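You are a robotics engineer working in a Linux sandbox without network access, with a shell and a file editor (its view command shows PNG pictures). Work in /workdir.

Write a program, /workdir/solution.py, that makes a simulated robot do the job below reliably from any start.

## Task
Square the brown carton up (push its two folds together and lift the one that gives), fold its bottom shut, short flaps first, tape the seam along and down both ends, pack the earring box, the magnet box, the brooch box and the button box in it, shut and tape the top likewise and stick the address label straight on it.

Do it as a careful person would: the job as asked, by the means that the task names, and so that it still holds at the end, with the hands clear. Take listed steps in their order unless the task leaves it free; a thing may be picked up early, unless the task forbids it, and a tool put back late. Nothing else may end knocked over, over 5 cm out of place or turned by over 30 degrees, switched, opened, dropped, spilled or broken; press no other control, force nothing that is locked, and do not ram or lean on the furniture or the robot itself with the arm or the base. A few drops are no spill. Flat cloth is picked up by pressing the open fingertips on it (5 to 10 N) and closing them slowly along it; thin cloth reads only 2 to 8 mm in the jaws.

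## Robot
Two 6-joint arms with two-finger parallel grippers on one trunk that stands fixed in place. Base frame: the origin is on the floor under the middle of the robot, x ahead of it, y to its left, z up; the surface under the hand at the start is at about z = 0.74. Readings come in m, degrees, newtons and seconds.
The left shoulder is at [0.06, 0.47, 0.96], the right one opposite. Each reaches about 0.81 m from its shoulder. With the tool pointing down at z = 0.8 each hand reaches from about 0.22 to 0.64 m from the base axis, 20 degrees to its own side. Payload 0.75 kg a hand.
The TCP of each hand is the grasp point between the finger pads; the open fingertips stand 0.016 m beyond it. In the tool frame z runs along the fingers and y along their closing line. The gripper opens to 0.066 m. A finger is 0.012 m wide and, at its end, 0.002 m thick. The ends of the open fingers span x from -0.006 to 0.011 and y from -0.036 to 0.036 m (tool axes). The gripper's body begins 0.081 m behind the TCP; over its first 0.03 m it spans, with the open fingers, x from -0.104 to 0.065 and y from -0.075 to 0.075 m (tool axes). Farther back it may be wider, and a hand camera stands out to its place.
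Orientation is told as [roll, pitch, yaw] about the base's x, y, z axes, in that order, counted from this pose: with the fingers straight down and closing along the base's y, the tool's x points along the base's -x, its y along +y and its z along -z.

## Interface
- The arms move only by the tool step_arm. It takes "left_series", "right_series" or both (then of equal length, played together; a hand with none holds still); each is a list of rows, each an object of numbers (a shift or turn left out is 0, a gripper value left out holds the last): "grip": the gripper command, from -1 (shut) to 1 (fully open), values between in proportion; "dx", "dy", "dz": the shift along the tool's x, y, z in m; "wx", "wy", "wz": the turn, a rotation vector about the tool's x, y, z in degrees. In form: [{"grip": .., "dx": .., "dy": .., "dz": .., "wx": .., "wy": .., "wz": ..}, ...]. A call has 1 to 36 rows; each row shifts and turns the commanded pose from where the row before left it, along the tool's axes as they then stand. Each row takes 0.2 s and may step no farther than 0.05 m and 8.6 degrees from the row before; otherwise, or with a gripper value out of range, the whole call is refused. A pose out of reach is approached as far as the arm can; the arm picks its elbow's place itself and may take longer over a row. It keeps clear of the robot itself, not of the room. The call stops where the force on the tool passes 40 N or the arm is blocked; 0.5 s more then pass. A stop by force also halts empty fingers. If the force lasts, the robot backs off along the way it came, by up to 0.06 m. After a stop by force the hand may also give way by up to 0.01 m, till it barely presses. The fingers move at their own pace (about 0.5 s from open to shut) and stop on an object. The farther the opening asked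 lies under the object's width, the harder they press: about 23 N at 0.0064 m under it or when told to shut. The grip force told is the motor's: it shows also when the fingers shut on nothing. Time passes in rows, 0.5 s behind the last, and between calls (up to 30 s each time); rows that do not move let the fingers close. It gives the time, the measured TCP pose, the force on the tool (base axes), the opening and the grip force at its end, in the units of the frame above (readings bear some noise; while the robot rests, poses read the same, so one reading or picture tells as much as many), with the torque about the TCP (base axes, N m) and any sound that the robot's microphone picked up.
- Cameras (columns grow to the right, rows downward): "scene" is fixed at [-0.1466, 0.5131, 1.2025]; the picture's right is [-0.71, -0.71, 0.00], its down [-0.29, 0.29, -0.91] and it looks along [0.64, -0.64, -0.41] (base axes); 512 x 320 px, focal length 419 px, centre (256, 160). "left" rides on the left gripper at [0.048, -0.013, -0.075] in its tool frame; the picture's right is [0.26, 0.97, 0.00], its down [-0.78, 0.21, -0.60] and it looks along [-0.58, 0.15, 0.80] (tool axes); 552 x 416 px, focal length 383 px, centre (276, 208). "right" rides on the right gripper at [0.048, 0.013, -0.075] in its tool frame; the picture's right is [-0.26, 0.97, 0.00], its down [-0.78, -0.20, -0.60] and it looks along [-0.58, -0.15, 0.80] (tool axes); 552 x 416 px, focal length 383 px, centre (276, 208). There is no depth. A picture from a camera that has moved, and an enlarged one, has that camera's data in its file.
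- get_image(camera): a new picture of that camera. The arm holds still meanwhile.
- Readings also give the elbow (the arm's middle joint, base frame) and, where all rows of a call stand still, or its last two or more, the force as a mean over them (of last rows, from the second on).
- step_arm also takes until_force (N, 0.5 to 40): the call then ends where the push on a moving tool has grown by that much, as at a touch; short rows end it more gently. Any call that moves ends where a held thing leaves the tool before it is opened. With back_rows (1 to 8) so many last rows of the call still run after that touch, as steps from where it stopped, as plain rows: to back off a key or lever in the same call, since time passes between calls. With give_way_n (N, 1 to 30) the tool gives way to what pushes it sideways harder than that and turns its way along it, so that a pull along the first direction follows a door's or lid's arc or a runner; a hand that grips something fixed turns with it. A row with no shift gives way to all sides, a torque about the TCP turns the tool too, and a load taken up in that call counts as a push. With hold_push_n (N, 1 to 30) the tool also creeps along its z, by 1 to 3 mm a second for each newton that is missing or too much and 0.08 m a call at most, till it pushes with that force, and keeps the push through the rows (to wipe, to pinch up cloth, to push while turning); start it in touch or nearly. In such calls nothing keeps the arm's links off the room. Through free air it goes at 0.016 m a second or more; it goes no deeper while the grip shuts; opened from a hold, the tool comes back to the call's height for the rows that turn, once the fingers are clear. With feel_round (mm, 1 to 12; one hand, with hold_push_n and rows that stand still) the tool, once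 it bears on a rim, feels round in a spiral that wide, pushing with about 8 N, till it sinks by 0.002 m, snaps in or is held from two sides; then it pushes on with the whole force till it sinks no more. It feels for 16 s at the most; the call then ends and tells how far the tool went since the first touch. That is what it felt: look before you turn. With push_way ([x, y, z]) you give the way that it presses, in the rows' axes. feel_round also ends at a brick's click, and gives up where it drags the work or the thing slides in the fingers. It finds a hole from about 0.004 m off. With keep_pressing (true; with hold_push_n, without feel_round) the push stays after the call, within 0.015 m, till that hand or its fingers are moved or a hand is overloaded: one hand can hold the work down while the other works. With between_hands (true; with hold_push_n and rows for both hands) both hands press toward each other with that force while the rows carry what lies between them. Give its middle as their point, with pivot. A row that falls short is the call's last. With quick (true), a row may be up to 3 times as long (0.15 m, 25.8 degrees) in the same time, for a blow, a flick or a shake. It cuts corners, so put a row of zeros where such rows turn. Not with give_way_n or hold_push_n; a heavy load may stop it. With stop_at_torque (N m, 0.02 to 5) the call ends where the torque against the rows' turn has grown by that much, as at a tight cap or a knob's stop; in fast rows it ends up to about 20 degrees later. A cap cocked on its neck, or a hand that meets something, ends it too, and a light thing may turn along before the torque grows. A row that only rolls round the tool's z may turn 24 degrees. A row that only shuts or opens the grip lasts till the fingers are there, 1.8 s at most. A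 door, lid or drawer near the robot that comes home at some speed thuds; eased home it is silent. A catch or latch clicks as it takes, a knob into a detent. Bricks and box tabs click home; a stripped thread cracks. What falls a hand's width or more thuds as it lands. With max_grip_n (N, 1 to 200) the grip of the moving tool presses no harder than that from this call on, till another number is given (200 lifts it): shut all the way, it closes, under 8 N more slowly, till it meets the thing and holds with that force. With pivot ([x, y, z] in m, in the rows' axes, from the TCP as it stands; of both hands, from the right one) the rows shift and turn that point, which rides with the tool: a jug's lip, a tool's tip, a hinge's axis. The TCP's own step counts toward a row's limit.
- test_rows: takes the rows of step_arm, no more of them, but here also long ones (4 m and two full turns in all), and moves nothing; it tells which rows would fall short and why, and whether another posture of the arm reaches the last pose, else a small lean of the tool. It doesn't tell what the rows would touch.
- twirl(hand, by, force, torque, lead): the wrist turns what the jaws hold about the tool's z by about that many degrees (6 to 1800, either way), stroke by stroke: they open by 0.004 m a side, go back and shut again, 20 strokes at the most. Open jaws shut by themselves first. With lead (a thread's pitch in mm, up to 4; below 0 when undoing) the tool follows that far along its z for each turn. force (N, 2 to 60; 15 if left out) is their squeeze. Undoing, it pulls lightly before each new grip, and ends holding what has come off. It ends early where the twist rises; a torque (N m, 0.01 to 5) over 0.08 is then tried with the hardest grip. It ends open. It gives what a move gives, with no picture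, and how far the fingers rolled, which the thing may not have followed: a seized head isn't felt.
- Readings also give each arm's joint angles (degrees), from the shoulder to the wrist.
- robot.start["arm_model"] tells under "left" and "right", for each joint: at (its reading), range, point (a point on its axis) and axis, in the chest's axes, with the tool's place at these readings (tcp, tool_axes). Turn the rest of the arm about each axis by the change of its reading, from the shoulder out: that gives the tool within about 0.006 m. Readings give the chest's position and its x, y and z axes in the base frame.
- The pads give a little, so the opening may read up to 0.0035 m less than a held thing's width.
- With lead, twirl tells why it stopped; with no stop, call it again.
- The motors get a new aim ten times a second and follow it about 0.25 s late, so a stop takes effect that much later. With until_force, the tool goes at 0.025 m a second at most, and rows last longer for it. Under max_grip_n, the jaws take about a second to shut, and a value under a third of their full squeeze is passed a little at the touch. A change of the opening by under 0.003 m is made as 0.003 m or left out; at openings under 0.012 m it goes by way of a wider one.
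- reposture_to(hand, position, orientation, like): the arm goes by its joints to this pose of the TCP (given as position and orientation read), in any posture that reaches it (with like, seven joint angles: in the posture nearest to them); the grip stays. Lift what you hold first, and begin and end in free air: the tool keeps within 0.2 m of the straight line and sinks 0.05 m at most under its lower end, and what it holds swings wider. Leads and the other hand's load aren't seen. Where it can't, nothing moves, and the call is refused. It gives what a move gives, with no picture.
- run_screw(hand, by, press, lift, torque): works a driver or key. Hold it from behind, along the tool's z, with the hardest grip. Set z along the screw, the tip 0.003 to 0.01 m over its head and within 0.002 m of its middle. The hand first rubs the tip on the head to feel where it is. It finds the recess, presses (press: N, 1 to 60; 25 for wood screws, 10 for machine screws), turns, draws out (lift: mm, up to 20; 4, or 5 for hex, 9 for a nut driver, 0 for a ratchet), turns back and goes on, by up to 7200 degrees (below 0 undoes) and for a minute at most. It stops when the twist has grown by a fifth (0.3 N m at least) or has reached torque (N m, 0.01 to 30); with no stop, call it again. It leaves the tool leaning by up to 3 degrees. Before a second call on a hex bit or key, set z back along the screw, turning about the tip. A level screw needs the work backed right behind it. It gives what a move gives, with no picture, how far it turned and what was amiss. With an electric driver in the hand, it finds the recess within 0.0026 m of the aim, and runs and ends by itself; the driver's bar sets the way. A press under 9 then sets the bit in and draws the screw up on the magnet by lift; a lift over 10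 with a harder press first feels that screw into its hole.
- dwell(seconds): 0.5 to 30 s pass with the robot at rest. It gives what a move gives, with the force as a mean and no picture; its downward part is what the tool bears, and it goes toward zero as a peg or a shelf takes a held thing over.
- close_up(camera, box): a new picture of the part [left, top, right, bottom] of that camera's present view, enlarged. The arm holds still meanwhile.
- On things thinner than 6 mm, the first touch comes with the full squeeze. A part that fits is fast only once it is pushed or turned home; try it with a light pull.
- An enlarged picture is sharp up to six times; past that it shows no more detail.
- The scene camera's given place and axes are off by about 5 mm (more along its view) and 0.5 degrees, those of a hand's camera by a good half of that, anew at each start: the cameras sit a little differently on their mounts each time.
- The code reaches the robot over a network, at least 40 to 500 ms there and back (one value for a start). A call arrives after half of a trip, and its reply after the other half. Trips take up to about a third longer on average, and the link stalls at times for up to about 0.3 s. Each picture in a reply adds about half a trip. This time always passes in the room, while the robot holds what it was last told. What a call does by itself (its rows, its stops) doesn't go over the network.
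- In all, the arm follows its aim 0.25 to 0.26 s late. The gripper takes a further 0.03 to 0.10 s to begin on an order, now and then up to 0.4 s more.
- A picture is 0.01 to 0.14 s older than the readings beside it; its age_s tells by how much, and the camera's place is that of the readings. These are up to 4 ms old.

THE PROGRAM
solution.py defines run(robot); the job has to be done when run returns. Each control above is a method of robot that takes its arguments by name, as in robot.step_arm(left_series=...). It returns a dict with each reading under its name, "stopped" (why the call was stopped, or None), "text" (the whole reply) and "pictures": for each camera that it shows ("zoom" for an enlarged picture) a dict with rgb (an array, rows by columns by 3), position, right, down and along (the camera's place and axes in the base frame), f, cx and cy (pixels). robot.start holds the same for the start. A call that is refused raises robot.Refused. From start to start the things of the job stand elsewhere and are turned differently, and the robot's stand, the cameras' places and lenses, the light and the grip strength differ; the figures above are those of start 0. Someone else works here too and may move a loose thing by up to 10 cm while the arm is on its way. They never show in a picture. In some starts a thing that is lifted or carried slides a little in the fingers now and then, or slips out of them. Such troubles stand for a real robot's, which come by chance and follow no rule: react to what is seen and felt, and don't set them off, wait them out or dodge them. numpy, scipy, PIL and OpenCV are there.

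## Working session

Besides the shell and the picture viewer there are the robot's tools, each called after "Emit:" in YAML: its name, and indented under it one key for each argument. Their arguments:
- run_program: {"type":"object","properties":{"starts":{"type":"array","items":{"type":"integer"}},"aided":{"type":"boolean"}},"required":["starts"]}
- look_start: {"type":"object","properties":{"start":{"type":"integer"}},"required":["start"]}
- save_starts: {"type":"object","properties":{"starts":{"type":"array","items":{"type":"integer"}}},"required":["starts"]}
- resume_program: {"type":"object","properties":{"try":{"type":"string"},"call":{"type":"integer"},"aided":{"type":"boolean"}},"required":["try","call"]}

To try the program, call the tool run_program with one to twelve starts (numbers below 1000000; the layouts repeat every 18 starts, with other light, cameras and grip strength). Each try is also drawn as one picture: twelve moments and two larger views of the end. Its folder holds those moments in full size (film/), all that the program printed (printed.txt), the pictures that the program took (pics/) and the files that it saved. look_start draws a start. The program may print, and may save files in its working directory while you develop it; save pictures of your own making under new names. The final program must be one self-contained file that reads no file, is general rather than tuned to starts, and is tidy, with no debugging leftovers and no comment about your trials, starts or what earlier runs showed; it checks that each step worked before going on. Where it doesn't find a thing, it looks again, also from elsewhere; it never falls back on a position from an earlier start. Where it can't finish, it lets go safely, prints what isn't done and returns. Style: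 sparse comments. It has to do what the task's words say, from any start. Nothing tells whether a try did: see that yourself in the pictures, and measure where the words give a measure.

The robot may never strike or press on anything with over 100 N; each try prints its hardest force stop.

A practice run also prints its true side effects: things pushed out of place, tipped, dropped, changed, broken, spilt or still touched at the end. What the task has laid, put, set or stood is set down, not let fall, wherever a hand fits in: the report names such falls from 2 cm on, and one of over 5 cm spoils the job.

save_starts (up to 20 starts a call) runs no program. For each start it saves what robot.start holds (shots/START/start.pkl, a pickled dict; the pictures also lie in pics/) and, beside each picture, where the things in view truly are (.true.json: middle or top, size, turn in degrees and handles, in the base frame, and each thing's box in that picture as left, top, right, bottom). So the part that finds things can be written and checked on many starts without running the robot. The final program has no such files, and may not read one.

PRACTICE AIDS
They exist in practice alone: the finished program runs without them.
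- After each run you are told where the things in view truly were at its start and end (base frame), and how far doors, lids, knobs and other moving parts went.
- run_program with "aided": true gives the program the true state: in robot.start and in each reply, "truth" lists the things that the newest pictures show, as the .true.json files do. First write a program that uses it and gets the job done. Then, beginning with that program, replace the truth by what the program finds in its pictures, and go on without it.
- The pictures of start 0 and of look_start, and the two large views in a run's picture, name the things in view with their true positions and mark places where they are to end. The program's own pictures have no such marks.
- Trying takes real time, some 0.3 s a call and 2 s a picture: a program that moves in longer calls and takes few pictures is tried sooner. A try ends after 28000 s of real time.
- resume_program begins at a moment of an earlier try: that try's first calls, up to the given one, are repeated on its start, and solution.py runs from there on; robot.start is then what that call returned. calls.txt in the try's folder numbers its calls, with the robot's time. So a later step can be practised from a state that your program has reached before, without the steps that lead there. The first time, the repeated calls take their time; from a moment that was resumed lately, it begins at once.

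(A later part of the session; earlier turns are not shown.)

Emit:
run_program:
  starts: [9,10,11,12,13,14,15,16,17]
  aided: true

```text
start 9: the program ran to its end; ended at 49 s after 36 calls; force stops 0; side effects: none; picture: runs/052_start9/film.png
truly, at the start (base frame, m): earring box middle [0.388, -0.003, 0.753], turned 129.0 degrees; brown carton inside top [0.318, -0.255, 0.818], turned -67.0 degrees; magnet box middle [0.467, 0.093, 0.755], turned 174.0 degrees; brooch box middle [0.432, 0.183, 0.752], turned -158.0 degrees; button box middle [0.331, 0.109, 0.754], turned 22.0 degrees; address label middle [0.587, 0.109, 0.815], turned -109.0 degrees; brown carton left wall middle [0.346, -0.211, 0.748], turned to 2.0 degrees (shut 90.0, open 0.0); brown carton left top flap middle [0.422, -0.179, 0.748], turned to 0.0 degrees (shut 90.0, open 0.0); brown carton left bottom flap middle [0.27, -0.243, 0.748], turned to 0.0 degrees (shut 90.0, open 0.0); label feeder middle [0.612, 0.1, 0.777], turned -109.0 degrees; brown carton front bottom flap middle [0.278, -0.272, 0.742], turned to 0.0 degrees (shut 90.0, open 0.0); brown carton front top flap middle [0.437, -0.205, 0.742], turned to 0.0 degrees (shut 90.0, open 0.0); brown carton back wall middle [0.415, -0.377, 0.751], turned to 178.0 degrees (shut 90.0, open 0.0); brown carton back bottom flap middle [0.336, -0.41, 0.751], turned to 0.0 degrees (shut 90.0, open 0.0); brown carton back top flap middle [0.495, -0.343, 0.751], turned to 0.0 degrees (shut 90.0, open 0.0); brown carton right wall middle [0.427, -0.405, 0.744], turned to 2.0 degrees (shut 90.0, open 0.0)
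truly, at the end (base frame, m): earring box middle [0.388, -0.003, 0.753], turned 129.0 degrees; brown carton inside top [0.318, -0.255, 0.818], turned -67.0 degrees; magnet box middle [0.467, 0.093, 0.755], turned 174.0 degrees; brooch box middle [0.432, 0.183, 0.752], turned -158.0 degrees; button box middle [0.331, 0.109, 0.754], turned 22.0 degrees; address label middle [0.587, 0.109, 0.815], turned -109.0 degrees; toadstool stem middle [0.346, 0.416, 0.768], turned -90.0 degrees; corner log middle [0.346, 0.46, 0.779], turned -90.0 degrees; toadstool stem middle [0.394, 0.416, 0.768], turned -90.0 degrees; corner log middle [0.394, 0.46, 0.779], turned -90.0 degrees; toadstool cap middle [0.51, 0.375, 0.749], turned 90.0 degrees; toadstool cap middle [0.51, 0.445, 0.749], turned 90.0 degrees; cat figure middle [0.559, 0.5, 0.766], turned -96.0 degrees; brown carton left bottom flap middle [0.27, -0.243, 0.748], turned to 0.0 degrees (shut 90.0, open 0.0); brown carton left wall middle [0.346, -0.211, 0.748], turned to 2.0 degrees (shut 90.0, open 0.0); brown carton front bottom flap middle [0.278, -0.272, 0.742], turned to 0.0 degrees (shut 90.0, open 0.0)
truly, parts that move: brown carton left wall turns from 90 (shut) to 0 (open) degrees: 2 at the start, 2 to 2 on the way, 2 at the end; brown carton left top flap turns from 90 (shut) to 0 (open) degrees: 0 at the start, 0 to 0 on the way, 0 at the end; brown carton left bottom flap turns from 90 (shut) to 0 (open) degrees: 0 at the start, 0 to 0 on the way, 0 at the end; brown carton front bottom flap turns from 90 (shut) to 0 (open) degrees: 0 at the start, 0 to 0 on the way, 0 at the end; brown carton front top flap turns from 90 (shut) to 0 (open) degrees: 0 at the start, 0 to 0 on the way, 0 at the end;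 brown carton back wall turns from 90 (shut) to 0 (open) degrees: 178 at the start, 178 to 178 on the way, 178 at the end; brown carton back bottom flap turns from 90 (shut) to 0 (open) degrees: 0 at the start, 0 to 0 on the way, 0 at the end; brown carton back top flap turns from 90 (shut) to 0 (open) degrees: 0 at the start, 0 to 0 on the way, 0 at the end

start 10: the program ran to its end; ended at 51 s after 36 calls; force stops 0; side effects: none; picture: runs/052_start10/film.png
truly, at the start (base frame, m): earring box middle [0.544, 0.218, 0.753], turned -89.0 degrees; brown carton inside top [0.357, -0.157, 0.818], turned -89.0 degrees; magnet box middle [0.528, 0.126, 0.755], turned -165.0 degrees; brooch box middle [0.593, -0.025, 0.752], turned 81.0 degrees; button box middle [0.39, 0.041, 0.754], turned -48.0 degrees; address label middle [0.642, 0.103, 0.815], turned -71.0 degrees; cottage lawn middle [0.48, 0.695, 0.748], turned -90.0 degrees; blue door wall middle [0.415, 0.854, 0.779], turned 0.0 degrees; corner log middle [0.396, 0.504, 0.779], turned -90.0 degrees; brown carton back wall middle [0.402, -0.306, 0.751], turned to 178.0 degrees (shut 90.0, open 0.0); corner log middle [0.444, 0.504, 0.779], turned -90.0 degrees; window wall middle [0.415, 0.889, 0.779], turned 0.0 degrees; brown carton back top flap middle [0.489, -0.304, 0.751], turned to 0.0 degrees (shut 90.0, open 0.0); brown carton right wall middle [0.403, -0.336, 0.744], turned to 2.0 degrees (shut 90.0, open 0.0); brown carton back bottom flap middle [0.316, -0.308, 0.751], turned to 0.0 degrees (shut 90.0, open 0.0); corner log middle [0.396, 0.46, 0.779], turned -90.0 degrees
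truly, at the end (base frame, m): earring box middle [0.544, 0.218, 0.753], turned -89.0 degrees; brown carton inside top [0.357, -0.157, 0.818], turned -89.0 degrees; magnet box middle [0.528, 0.126, 0.755], turned -165.0 degrees; brooch box middle [0.593, -0.025, 0.752], turned 81.0 degrees; button box middle [0.39, 0.041, 0.754], turned -48.0 degrees; address label middle [0.642, 0.103, 0.815], turned -71.0 degrees; toadstool stem middle [0.396, 0.416, 0.768], turned -90.0 degrees; corner log middle [0.396, 0.46, 0.779], turned -90.0 degrees; toadstool stem middle [0.444, 0.416, 0.768], turned -90.0 degrees; corner log middle [0.444, 0.46, 0.779], turned -90.0 degrees; corner log middle [0.396, 0.504, 0.779], turned -90.0 degrees; corner log middle [0.444, 0.504, 0.779], turned -90.0 degrees; toadstool cap middle [0.56, 0.375, 0.749], turned 90.0 degrees; toadstool cap middle [0.56, 0.445, 0.749], turned 90.0 degrees; brown carton left bottom flap middle [0.316, -0.128, 0.748], turned to 0.0 degrees (shut 90.0, open 0.0); brown carton front bottom flap middle [0.313, -0.158, 0.742], turned to 0.0 degrees (shut 90.0, open 0.0)
truly, parts that move: brown carton back wall turns from 90 (shut) to 0 (open) degrees: 178 at the start, 178 to 178 on the way, 178 at the end; brown carton back top flap turns from 90 (shut) to 0 (open) degrees: 0 at the start, 0 to 0 on the way, 0 at the end; brown carton right wall turns from 90 (shut) to 0 (open) degrees: 2 at the start, 2 to 2 on the way, 2 at the end; brown carton back bottom flap turns from 90 (shut) to 0 (open) degrees: 0 at the start, 0 to 0 on the way, 0 at the end; brown carton right top flap turns from 90 (shut) to 0 (open) degrees: -0 at the start, -0 to -0 on the way, -0 at the end; brown carton left wall turns from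 90 (shut) to 0 (open) degrees: 2 at the start, 2 to 2 on the way, 2 at the end; brown carton right bottom flap turns from 90 (shut) to 0 (open) degrees: -0 at the start, -0 to -0 on the way, -0 at the end; brown carton front top flap turns from 90 (shut) to 0 (open) degrees: 0 at the start, 0 to 0 on the way, 0 at the end

start 11: the program ran to its end; ended at 45 s after 36 calls; force stops 0; side effects: none; picture: runs/052_start11/film.png
truly, at the start (base frame, m): brown carton middle [0.409, -0.05, 0.742], turned -79.0 degrees; earring box middle [0.338, 0.158, 0.753], turned -170.0 degrees; brown carton inside top [0.368, -0.058, 0.818], turned -79.0 degrees; magnet box middle [0.457, 0.178, 0.755], turned 155.0 degrees; brooch box middle [0.365, 0.278, 0.752], turned -105.0 degrees; button box middle [0.512, 0.394, 0.754], turned -104.0 degrees; address label middle [0.595, 0.212, 0.815], turned -69.0 degrees; brown carton left bottom flap middle [0.322, -0.036, 0.748], turned to 0.0 degrees (shut 90.0, open 0.0); brown carton left wall middle [0.404, -0.021, 0.748], turned to 2.0 degrees (shut 90.0, open 0.0); brown carton front bottom flap middle [0.324, -0.066, 0.742], turned to 0.0 degrees (shut 90.0, open 0.0); brown carton left top flap middle [0.485, -0.005, 0.748], turned to 0.0 degrees (shut 90.0, open 0.0); brown carton back bottom flap middle [0.351, -0.213, 0.751], turned to 0.0 degrees (shut 90.0, open 0.0); brown carton front top flap middle [0.494, -0.034, 0.742], turned to 0.0 degrees (shut 90.0, open 0.0); brown carton back wall middle [0.436, -0.198, 0.751], turned to 178.0 degrees (shut 90.0, open 0.0); toadstool cap middle [0.51, 0.525, 0.749], turned 90.0 degrees; label feeder middle [0.619, 0.222, 0.777], turned -69.0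 degrees
truly, at the end (base frame, m): earring box middle [0.338, 0.158, 0.753], turned -170.0 degrees; magnet box middle [0.457, 0.178, 0.755], turned 155.0 degrees; brooch box middle [0.365, 0.278, 0.752], turned -105.0 degrees; button box middle [0.512, 0.394, 0.754], turned -104.0 degrees; address label middle [0.595, 0.212, 0.815], turned -69.0 degrees; brown carton back bottom flap middle [0.351, -0.213, 0.751], turned to 0.0 degrees (shut 90.0, open 0.0); brown carton front bottom flap middle [0.324, -0.066, 0.742], turned to 0.0 degrees (shut 90.0, open 0.0); brown carton back wall middle [0.436, -0.198, 0.751], turned to 178.0 degrees (shut 90.0, open 0.0); brown carton left bottom flap middle [0.322, -0.036, 0.748], turned to 0.0 degrees (shut 90.0, open 0.0); label feeder middle [0.619, 0.222, 0.777], turned -69.0 degrees; brown carton left wall middle [0.404, -0.021, 0.748], turned to 2.0 degrees (shut 90.0, open 0.0); brown carton back top flap middle [0.521, -0.182, 0.751], turned to 0.0 degrees (shut 90.0, open 0.0); brown carton front top flap middle [0.494, -0.034, 0.742], turned to 0.0 degrees (shut 90.0, open 0.0); brown carton left top flap middle [0.485, -0.005, 0.748], turned to 0.0 degrees (shut 90.0, open 0.0); red tape gun middle [0.495, -0.412, 0.769], turned -1.0 degrees
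truly, parts that move: brown carton left bottom flap turns from 90 (shut) to 0 (open) degrees: 0 at the start, 0 to 0 on the way, 0 at the end; brown carton left wall turns from 90 (shut) to 0 (open) degrees: 2 at the start, 2 to 2 on the way, 2 at the end; brown carton front bottom flap turns from 90 (shut) to 0 (open) degrees: 0 at the start, 0 to 0 on the way, 0 at the end; brown carton left top flap turns from 90 (shut) to 0 (open) degrees: 0 at the start, 0 to 0 on the way, 0 at the end; brown carton back bottom flap turns from 90 (shut) to 0 (open) degrees: 0 at the start, 0 to 0 on the way, 0 at the end; brown carton front top flap turns from 90 (shut) to 0 (open) degrees: 0 at the start, 0 to 0 on the way, 0 at the end; brown carton back wall turns from 90 (shut) to 0 (open) degrees: 178 at the start, 178 to 178 on the way, 178 at the end; brown carton back top flap turns from 90 (shut) to 0 (open) degrees: 0 at the start, 0 to 0 on the way, 0 at the end

start 12: the program ran to its end; ended at 43 s after 36 calls; force stops 0; side effects: none; picture: runs/052_start12/film.png
truly, at the start (base frame, m): brown carton middle [0.374, -0.123, 0.742], turned -82.0 degrees; earring box middle [0.315, 0.07, 0.753], turned -178.0 degrees; brown carton inside top [0.333, -0.129, 0.818], turned -82.0 degrees; magnet box middle [0.425, 0.1, 0.755], turned -18.0 degrees; brooch box middle [0.524, 0.059, 0.752], turned -79.0 degrees; button box middle [0.386, 0.204, 0.754], turned -86.0 degrees; address label middle [0.551, 0.201, 0.815], turned -105.0 degrees; brown carton back wall middle [0.394, -0.272, 0.751], turned to 178.0 degrees (shut 90.0, open 0.0); brown carton left wall middle [0.37, -0.093, 0.748], turned to 2.0 degrees (shut 90.0, open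 0.0); brown carton back bottom flap middle [0.309, -0.283, 0.751], turned to 0.0 degrees (shut 90.0, open 0.0); brown carton front bottom flap middle [0.289, -0.135, 0.742], turned to 0.0 degrees (shut 90.0, open 0.0); brown carton left bottom flap middle [0.289, -0.104, 0.748], turned to 0.0 degrees (shut 90.0, open 0.0); brown carton back top flap middle [0.48, -0.26, 0.751], turned to 0.0 degrees (shut 90.0, open 0.0); brown carton front top flap middle [0.46, -0.112, 0.742], turned to 0.0 degrees (shut 90.0, open 0.0); brown carton left top flap middle [0.452, -0.082, 0.748], turned to 0.0 degrees (shut 90.0, open 0.0); carton leaflet middle [0.7, -0.11, 0.873], turned -93.0 degrees
truly, at the end (base frame, m): brown carton inside top [0.333, -0.129, 0.818], turned -82.0 degrees; magnet box middle [0.425, 0.1, 0.755], turned -18.0 degrees; brooch box middle [0.524, 0.059, 0.752], turned -79.0 degrees; button box middle [0.386, 0.204, 0.754], turned -86.0 degrees; address label middle [0.551, 0.201, 0.815], turned -105.0 degrees; brown carton left bottom flap middle [0.289, -0.104, 0.748], turned to 0.0 degrees (shut 90.0, open 0.0); brown carton front bottom flap middle [0.289, -0.135, 0.742], turned to 0.0 degrees (shut 90.0, open 0.0); label feeder middle [0.577, 0.194, 0.777], turned -105.0 degrees; brown carton back bottom flap middle [0.309, -0.283, 0.751], turned to 0.0 degrees (shut 90.0, open 0.0); brown carton left wall middle [0.37, -0.093, 0.748], turned to 2.0 degrees (shut 90.0, open 0.0); brown carton back wall middle [0.394, -0.272, 0.751], turned to 178.0 degrees (shut 90.0, open 0.0); brown carton left top flap middle [0.452, -0.082, 0.748], turned to 0.0 degrees (shut 90.0, open 0.0); brown carton front top flap middle [0.46, -0.112, 0.742],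 turned to 0.0 degrees (shut 90.0, open 0.0); brown carton back top flap middle [0.48, -0.26, 0.751], turned to 0.0 degrees (shut 90.0, open 0.0)
truly, parts that move: brown carton back wall turns from 90 (shut) to 0 (open) degrees: 178 at the start, 178 to 178 on the way, 178 at the end; brown carton left wall turns from 90 (shut) to 0 (open) degrees: 2 at the start, 2 to 2 on the way, 2 at the end; brown carton back bottom flap turns from 90 (shut) to 0 (open) degrees: 0 at the start, 0 to 0 on the way, 0 at the end; brown carton front bottom flap turns from 90 (shut) to 0 (open) degrees: 0 at the start, 0 to 0 on the way, 0 at the end; brown carton left bottom flap turns from 90 (shut) to 0 (open) degrees: 0 at the start, 0 to 0 on the way, 0 at the end; brown carton back top flap turns from 90 (shut) to 0 (open) degrees: 0 at the start, 0 to 0 on the way, 0 at the end; brown carton front top flap turns from 90 (shut) to 0 (open) degrees: 0 at the start, 0 to 0 on the way, 0 at the end; brown carton left top flap turns from 90 (shut) to 0 (open) degrees: 0 at the start, 0 to 0 on the way, 0 at the end

start 13: the program ran to its end; ended at 46 s after 36 calls; force stops 0; side effects: none; picture: runs/052_start13/film.png
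truly, at the start (base frame, m): brown carton middle [0.43, -0.111, 0.742], turned -90.0 degrees; earring box middle [0.453, 0.294, 0.753], turned 125.0 degrees; brown carton inside top [0.388, -0.111, 0.818], turned -90.0 degrees; magnet box middle [0.326, 0.18, 0.755], turned -27.0 degrees; brooch box middle [0.451, 0.141, 0.752], turned -177.0 degrees; button box middle [0.336, 0.277, 0.754], turned 90.0 degrees; address label middle [0.57, 0.144, 0.815], turned -90.0 degrees; brown carton left bottom flap middle [0.348, -0.081, 0.748], turned to 0.0 degrees (shut 90.0, open 0.0); brown carton front bottom flap middle [0.344, -0.111, 0.742], turned to 0.0 degrees (shut 90.0, open 0.0); brown carton left wall middle [0.43, -0.081, 0.748], turned to 2.0 degrees (shut 90.0, open 0.0); label feeder middle [0.596, 0.144, 0.777], turned -90.0 degrees; brown carton left top flap middle [0.512, -0.081, 0.748], turned to 0.0 degrees (shut 90.0, open 0.0); brown carton back bottom flap middle [0.344, -0.261, 0.751], turned to 0.0 degrees (shut 90.0, open 0.0); brown carton front top flap middle [0.516, -0.111, 0.742], turned to 0.0 degrees (shut 90.0, open 0.0); brown carton back wall middle [0.43, -0.261, 0.751], turned to 178.0 degrees (shut 90.0, open 0.0); brown carton right bottom flap middle [0.348, -0.291, 0.744], turned to -0.0 degrees (shut 90.0, open 0.0)
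truly, at the end (base frame, m): brown carton middle [0.43, -0.111, 0.742], turned -90.0 degrees; earring box middle [0.453, 0.294, 0.753], turned 125.0 degrees; brown carton inside top [0.388, -0.111, 0.818], turned -90.0 degrees; magnet box middle [0.326, 0.18, 0.755], turned -27.0 degrees; brooch box middle [0.451, 0.141, 0.752], turned -177.0 degrees; button box middle [0.336, 0.277, 0.754], turned 90.0 degrees; address label middle [0.57, 0.144, 0.815], turned -90.0 degrees; toadstool stem middle [0.346, 0.466, 0.768], turned -90.0 degrees; corner log middle [0.346, 0.51, 0.779], turned -90.0 degrees; corner log middle [0.346, 0.554, 0.779], turned -90.0 degrees; toadstool cap middle [0.51, 0.425, 0.749], turned 90.0 degrees; toadstool cap middle [0.51, 0.495, 0.749], turned 90.0 degrees; brown carton front bottom flap middle [0.344, -0.111, 0.742], turned to 0.0 degrees (shut 90.0, open 0.0); brown carton left bottom flap middle [0.348, -0.081, 0.748], turned to 0.0 degrees (shut 90.0, open 0.0); brown carton back bottom flap middle [0.344, -0.261, 0.751], turned to 0.0 degrees (shut 90.0, open 0.0); cat figure middle [0.559, 0.55, 0.766], turned -96.0 degrees
truly, parts that move: brown carton left bottom flap turns from 90 (shut) to 0 (open) degrees: 0 at the start, 0 to 0 on the way, 0 at the end; brown carton front bottom flap turns from 90 (shut) to 0 (open) degrees: 0 at the start, 0 to 0 on the way, 0 at the end; brown carton left wall turns from 90 (shut) to 0 (open) degrees: 2 at the start, 2 to 2 on the way, 2 at the end; brown carton left top flap turns from 90 (shut) to 0 (open) degrees: 0 at the start, 0 to 0 on the way, 0 at the end; brown carton back bottom flap turns from 90 (shut) to 0 (open) degrees: 0 at the start, 0 to 0 on the way, 0 at the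 end; brown carton front top flap turns from 90 (shut) to 0 (open) degrees: 0 at the start, 0 to 0 on the way, 0 at the end; brown carton back wall turns from 90 (shut) to 0 (open) degrees: 178 at the start, 178 to 178 on the way, 178 at the end; brown carton right bottom flap turns from 90 (shut) to 0 (open) degrees: -0 at the start, -0 to -0 on the way, -0 at the end

start 14: the program ran to its end; ended at 53 s after 36 calls; force stops 0; side effects: none; picture: runs/052_start14/film.png
truly, at the start (base frame, m): brown carton middle [0.414, -0.161, 0.742], turned -85.0 degrees; earring box middle [0.3, 0.119, 0.753], turned 178.0 degrees; brown carton inside top [0.372, -0.165, 0.818], turned -85.0 degrees; magnet box middle [0.315, 0.235, 0.755], turned -115.0 degrees; brooch box middle [0.449, 0.022, 0.752], turned -26.0 degrees; button box middle [0.422, 0.128, 0.754], turned 142.0 degrees; address label middle [0.545, 0.095, 0.815], turned -88.0 degrees; brown carton left bottom flap middle [0.329, -0.139, 0.748], turned to 0.0 degrees (shut 90.0, open 0.0); brown carton front bottom flap middle [0.328, -0.169, 0.742], turned to 0.0 degrees (shut 90.0, open 0.0); brown carton left wall middle [0.411, -0.131, 0.748], turned to 2.0 degrees (shut 90.0, open 0.0); brown carton left top flap middle [0.493, -0.123, 0.748], turned to 0.0 degrees (shut 90.0, open 0.0); brown carton back bottom flap middle [0.343, -0.318, 0.751], turned to 0.0 degrees (shut 90.0, open 0.0); brown carton front top flap middle [0.5, -0.153, 0.742], turned to 0.0 degrees (shut 90.0, open 0.0); brown carton back wall middle [0.429, -0.31, 0.751], turned to 178.0 degrees (shut 90.0, open 0.0); label feeder middle [0.571, 0.096, 0.777], turned -88.0 degrees; brown carton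 right bottom flap middle [0.349, -0.348, 0.744], turned to -0.0 degrees (shut 90.0, open 0.0)
truly, at the end (base frame, m): earring box middle [0.3, 0.119, 0.753], turned 178.0 degrees; brown carton inside top [0.372, -0.165, 0.818], turned -85.0 degrees; magnet box middle [0.315, 0.235, 0.755], turned -115.0 degrees; brooch box middle [0.449, 0.022, 0.752], turned -26.0 degrees; button box middle [0.422, 0.128, 0.754], turned 142.0 degrees; address label middle [0.545, 0.095, 0.815], turned -88.0 degrees; toadstool stem middle [0.346, 0.416, 0.768], turned -90.0 degrees; corner log middle [0.346, 0.46, 0.779], turned -90.0 degrees; toadstool stem middle [0.394, 0.416, 0.768], turned -90.0 degrees; corner log middle [0.394, 0.46, 0.779], turned -90.0 degrees; corner log middle [0.346, 0.504, 0.779], turned -90.0 degrees; corner log middle [0.394, 0.504, 0.779], turned -90.0 degrees; toadstool cap middle [0.51, 0.375, 0.749], turned 90.0 degrees; toadstool cap middle [0.51, 0.445, 0.749], turned 90.0 degrees; chimney pot middle [0.5, 0.545, 0.752], turned 90.0 degrees; brown carton left bottom flap middle [0.329, -0.139, 0.748], turned to 0.0 degrees (shut 90.0, open 0.0)
truly, parts that move: brown carton left bottom flap turns from 90 (shut) to 0 (open) degrees: 0 at the start, 0 to 0 on the way, 0 at the end; brown carton front bottom flap turns from 90 (shut) to 0 (open) degrees: 0 at the start, 0 to 0 on the way, 0 at the end; brown carton left wall turns from 90 (shut) to 0 (open) degrees: 2 at the start, 2 to 2 on the way, 2 at the end; brown carton left top flap turns from 90 (shut) to 0 (open) degrees: 0 at the start, 0 to 0 on the way, 0 at the end; brown carton back bottom flap turns from 90 (shut) to 0 (open) degrees: 0 at the start, 0 to 0 on the way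, 0 at the end; brown carton front top flap turns from 90 (shut) to 0 (open) degrees: 0 at the start, 0 to 0 on the way, 0 at the end; brown carton back wall turns from 90 (shut) to 0 (open) degrees: 178 at the start, 178 to 178 on the way, 178 at the end; brown carton right bottom flap turns from 90 (shut) to 0 (open) degrees: -0 at the start, -0 to -0 on the way, -0 at the end

start 15: the program ran to its end; ended at 49 s after 36 calls; force stops 0; side effects: none; picture: runs/052_start15/film.png
truly, at the start (base frame, m): brown carton middle [0.48, -0.061, 0.742], turned -90.0 degrees; earring box middle [0.337, 0.339, 0.753], turned 143.0 degrees; brown carton inside top [0.438, -0.061, 0.818], turned -90.0 degrees; magnet box middle [0.482, 0.235, 0.755], turned 79.0 degrees; brooch box middle [0.4, 0.157, 0.752], turned -179.0 degrees; button box middle [0.498, 0.111, 0.754], turned 36.0 degrees; address label middle [0.62, 0.194, 0.815], turned -90.0 degrees; brown carton left bottom flap middle [0.398, -0.031, 0.748], turned to 0.0 degrees (shut 90.0, open 0.0); brown carton front bottom flap middle [0.394, -0.061, 0.742], turned to 0.0 degrees (shut 90.0, open 0.0); brown carton back bottom flap middle [0.394, -0.211, 0.751], turned to 0.0 degrees (shut 90.0, open 0.0); brown carton left wall middle [0.48, -0.031, 0.748], turned to 2.0 degrees (shut 90.0, open 0.0); brown carton right bottom flap middle [0.398, -0.241, 0.744], turned to -0.0 degrees (shut 90.0, open 0.0); brown carton back wall middle [0.48, -0.211, 0.751], turned to 178.0 degrees (shut 90.0, open 0.0); brown carton right wall middle [0.48, -0.241, 0.744], turned to 2.0 degrees (shut 90.0, open 0.0); toadstool stem middle [0.396, 0.516, 0.768], turned -90.0 degrees; label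 feeder middle [0.646, 0.194, 0.777], turned -90.0 degrees
truly, at the end (base frame, m): earring box middle [0.337, 0.339, 0.753], turned 143.0 degrees; brown carton inside top [0.438, -0.061, 0.818], turned -90.0 degrees; magnet box middle [0.482, 0.235, 0.755], turned 79.0 degrees; brooch box middle [0.4, 0.157, 0.752], turned -179.0 degrees; button box middle [0.498, 0.111, 0.754], turned 36.0 degrees; address label middle [0.62, 0.194, 0.815], turned -90.0 degrees; toadstool stem middle [0.396, 0.516, 0.768], turned -90.0 degrees; toadstool stem middle [0.444, 0.516, 0.768], turned -90.0 degrees; corner log middle [0.396, 0.56, 0.779], turned -90.0 degrees; corner log middle [0.444, 0.56, 0.779], turned -90.0 degrees; toadstool cap middle [0.56, 0.475, 0.749], turned 90.0 degrees; brown carton back bottom flap middle [0.394, -0.211, 0.751], turned to 0.0 degrees (shut 90.0, open 0.0); brown carton right bottom flap middle [0.398, -0.241, 0.744], turned to -0.0 degrees (shut 90.0, open 0.0); toadstool cap middle [0.56, 0.545, 0.749], turned 90.0 degrees; brown carton front bottom flap middle [0.394, -0.061, 0.742], turned to 0.0 degrees (shut 90.0, open 0.0); brown carton left bottom flap middle [0.398, -0.031, 0.748], turned to 0.0 degrees (shut 90.0, open 0.0)
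truly, parts that move: brown carton left bottom flap turns from 90 (shut) to 0 (open) degrees: 0 at the start, 0 to 0 on the way, 0 at the end; brown carton front bottom flap turns from 90 (shut) to 0 (open) degrees: 0 at the start, 0 to 0 on the way, 0 at the end; brown carton back bottom flap turns from 90 (shut) to 0 (open) degrees: 0 at the start, 0 to 0 on the way, 0 at the end; brown carton left wall turns from 90 (shut) to 0 (open) degrees: 2 at the start, 2 to 2 on the way, 2 at the end; brown carton right bottom flap turns from 90 (shut) to 0 (open) degrees: -0 at the start, -0 to -0 on the way, -0 at the end; brown carton back wall turns from 90 (shut) to 0 (open) degrees: 178 at the start, 178 to 178 on the way, 178 at the end; brown carton right wall turns from 90 (shut) to 0 (open) degrees: 2 at the start, 2 to 2 on the way, 2 at the end; brown carton left top flap turns from 90 (shut) to 0 (open) degrees: 0 at the start, 0 to 0 on the way, 0 at the end

start 16: the program ran to its end; ended at 47 s after 36 calls; force stops 0; side effects: none; picture: runs/052_start16/film.png
truly, at the start (base frame, m): brown carton middle [0.379, -0.086, 0.742], turned -97.0 degrees; earring box middle [0.35, 0.101, 0.753], turned 33.0 degrees; brown carton inside top [0.337, -0.081, 0.818], turned -97.0 degrees; magnet box middle [0.327, 0.217, 0.755], turned -82.0 degrees; brooch box middle [0.47, 0.165, 0.752], turned 54.0 degrees; button box middle [0.446, 0.275, 0.754], turned -67.0 degrees; address label middle [0.59, 0.217, 0.815], turned -108.0 degrees; brown carton left bottom flap middle [0.3, -0.046, 0.748], turned to 0.0 degrees (shut 90.0, open 0.0); brown carton front bottom flap middle [0.293, -0.075, 0.742], turned to 0.0 degrees (shut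 90.0, open 0.0); brown carton left wall middle [0.382, -0.056, 0.748], turned to 2.0 degrees (shut 90.0, open 0.0); brown carton back bottom flap middle [0.274, -0.224, 0.751], turned to 0.0 degrees (shut 90.0, open 0.0); brown carton back wall middle [0.36, -0.235, 0.751], turned to 178.0 degrees (shut 90.0, open 0.0); brown carton left top flap middle [0.464, -0.066, 0.748], turned to 0.0 degrees (shut 90.0, open 0.0); label feeder middle [0.615, 0.209, 0.777], turned -108.0 degrees; brown carton front top flap middle [0.464, -0.097, 0.742], turned to 0.0 degrees (shut 90.0, open 0.0); brown carton back top flap middle [0.446, -0.245, 0.751], turned to 0.0 degrees (shut 90.0, open 0.0)
truly, at the end (base frame, m): earring box middle [0.35, 0.101, 0.753], turned 33.0 degrees; magnet box middle [0.327, 0.217, 0.755], turned -82.0 degrees; brooch box middle [0.47, 0.165, 0.752], turned 54.0 degrees; button box middle [0.446, 0.275, 0.754], turned -67.0 degrees; address label middle [0.59, 0.217, 0.815], turned -108.0 degrees; brown carton back bottom flap middle [0.274, -0.224, 0.751], turned to 0.0 degrees (shut 90.0, open 0.0); brown carton back wall middle [0.36, -0.235, 0.751], turned to 178.0 degrees (shut 90.0, open 0.0); brown carton front bottom flap middle [0.293, -0.075, 0.742], turned to 0.0 degrees (shut 90.0, open 0.0); brown carton left bottom flap middle [0.3, -0.046, 0.748], turned to 0.0 degrees (shut 90.0, open 0.0); brown carton left wall middle [0.382, -0.056, 0.748], turned to 2.0 degrees (shut 90.0, open 0.0); label feeder middle [0.615, 0.209, 0.777], turned -108.0 degrees; brown carton back top flap middle [0.446, -0.245, 0.751], turned to 0.0 degrees (shut 90.0, open 0.0); brown carton front top flap middle [0.464, -0.097, 0.742], turned to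 0.0 degrees (shut 90.0, open 0.0); brown carton left top flap middle [0.464, -0.066, 0.748], turned to 0.0 degrees (shut 90.0, open 0.0)
truly, parts that move: brown carton left bottom flap turns from 90 (shut) to 0 (open) degrees: 0 at the start, 0 to 0 on the way, 0 at the end; brown carton front bottom flap turns from 90 (shut) to 0 (open) degrees: 0 at the start, 0 to 0 on the way, 0 at the end; brown carton left wall turns from 90 (shut) to 0 (open) degrees: 2 at the start, 2 to 2 on the way, 2 at the end; brown carton back bottom flap turns from 90 (shut) to 0 (open) degrees: 0 at the start, 0 to 0 on the way, 0 at the end; brown carton back wall turns from 90 (shut) to 0 (open) degrees: 178 at the start, 178 to 178 on the way, 178 at the end; brown carton left top flap turns from 90 (shut) to 0 (open) degrees: 0 at the start, 0 to 0 on the way, 0 at the end; brown carton front top flap turns from 90 (shut) to 0 (open) degrees: 0 at the start, 0 to 0 on the way, 0 at the end; brown carton back top flap turns from 90 (shut) to 0 (open) degrees: 0 at the start, 0 to 0 on the way, 0 at the end

start 17: the program ran to its end; ended at 57 s after 36 calls; force stops 0; side effects: none; picture: runs/052_start17/film.png
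truly, at the start (base frame, m): brown carton middle [0.395, -0.163, 0.742], turned -91.0 degrees; earring box middle [0.325, 0.188, 0.753], turned -99.0 degrees; brown carton inside top [0.353, -0.163, 0.818], turned -91.0 degrees; magnet box middle [0.344, 0.031, 0.755], turned -8.0 degrees; brooch box middle [0.449, 0.06, 0.752], turned 69.0 degrees; button box middle [0.442, 0.158, 0.754], turned 34.0 degrees; address label middle [0.585, 0.13, 0.815], turned -117.0 degrees; brown carton left wall middle [0.395, -0.133, 0.748], turned to 2.0 degrees (shut 90.0, open 0.0); brown carton left bottom flap middle [0.313, -0.132, 0.748], turned to 0.0 degrees (shut 90.0, open 0.0); brown carton front bottom flap middle [0.308, -0.162, 0.742], turned to 0.0 degrees (shut 90.0, open 0.0); brown carton back wall middle [0.393, -0.313, 0.751], turned to 178.0 degrees (shut 90.0, open 0.0); brown carton back bottom flap middle [0.307, -0.312, 0.751], turned to 0.0 degrees (shut 90.0, open 0.0); brown carton left top flap middle [0.477, -0.134, 0.748], turned to 0.0 degrees (shut 90.0, open 0.0); brown carton front top flap middle [0.481, -0.164, 0.742], turned to 0.0 degrees (shut 90.0, open 0.0); brown carton back top flap middle [0.48, -0.314, 0.751], turned to 0.0 degrees (shut 90.0, open 0.0); carton leaflet middle [0.688, -0.214, 0.873], turned -91.0 degrees
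truly, at the end (base frame, m): brown carton middle [0.395, -0.163, 0.742], turned -91.0 degrees; earring box middle [0.325, 0.188, 0.753], turned -99.0 degrees; brown carton inside top [0.353, -0.163, 0.818], turned -91.0 degrees; magnet box middle [0.344, 0.031, 0.755], turned -8.0 degrees; brooch box middle [0.449, 0.06, 0.752], turned 69.0 degrees; button box middle [0.442, 0.158, 0.754], turned 34.0 degrees; address label middle [0.585, 0.13, 0.815], turned -117.0 degrees; brown carton left bottom flap middle [0.313, -0.132, 0.748], turned to 0.0 degrees (shut 90.0, open 0.0); brown carton front bottom flap middle [0.308, -0.162, 0.742], turned to 0.0 degrees (shut 90.0, open 0.0); brown carton left wall middle [0.395, -0.133, 0.748], turned to 2.0 degrees (shut 90.0, open 0.0); brown carton back bottom flap middle [0.307, -0.312, 0.751], turned to 0.0 degrees (shut 90.0, open 0.0); brown carton back wall middle [0.393, -0.313, 0.751], turned to 178.0 degrees (shut 90.0, open 0.0); brown carton left top flap middle [0.477, -0.134, 0.748], turned to 0.0 degrees (shut 90.0, open 0.0); brown carton front top flap middle [0.481, -0.164, 0.742], turned to 0.0 degrees (shut 90.0, open 0.0); label feeder middle [0.608, 0.119, 0.777], turned -117.0 degrees; brown carton back top flap middle [0.48, -0.314, 0.751], turned to 0.0 degrees (shut 90.0, open 0.0)
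truly, parts that move: brown carton left wall turns from 90 (shut) to 0 (open) degrees: 2 at the start, 2 to 2 on the way, 2 at the end; brown carton left bottom flap turns from 90 (shut) to 0 (open) degrees: 0 at the start, 0 to 0 on the way, 0 at the end; brown carton front bottom flap turns from 90 (shut) to 0 (open) degrees: 0 at the start, 0 to 0 on the way, 0 at the end; brown carton back wall turns from 90 (shut) to 0 (open) degrees: 178 at the start, 178 to 178 on the way, 178 at the end; brown carton back bottom flap turns from 90 (shut) to 0 (open) degrees: 0 at the start, 0 to 0 on the way, 0 at the end; brown carton left top flap turns from 90 (shut) to 0 (open) degrees: 0 at the start, 0 to 0 on the way, 0 at the end; brown carton front top flap turns from 90 (shut) to 0 (open) degrees: 0 at the start, 0 to 0 on the way, 0 at the end; brown carton back top flap turns from 90 (shut) to 0 (open) degrees: 0 at the start, 0 to 0 on the way, 0 at the end
```

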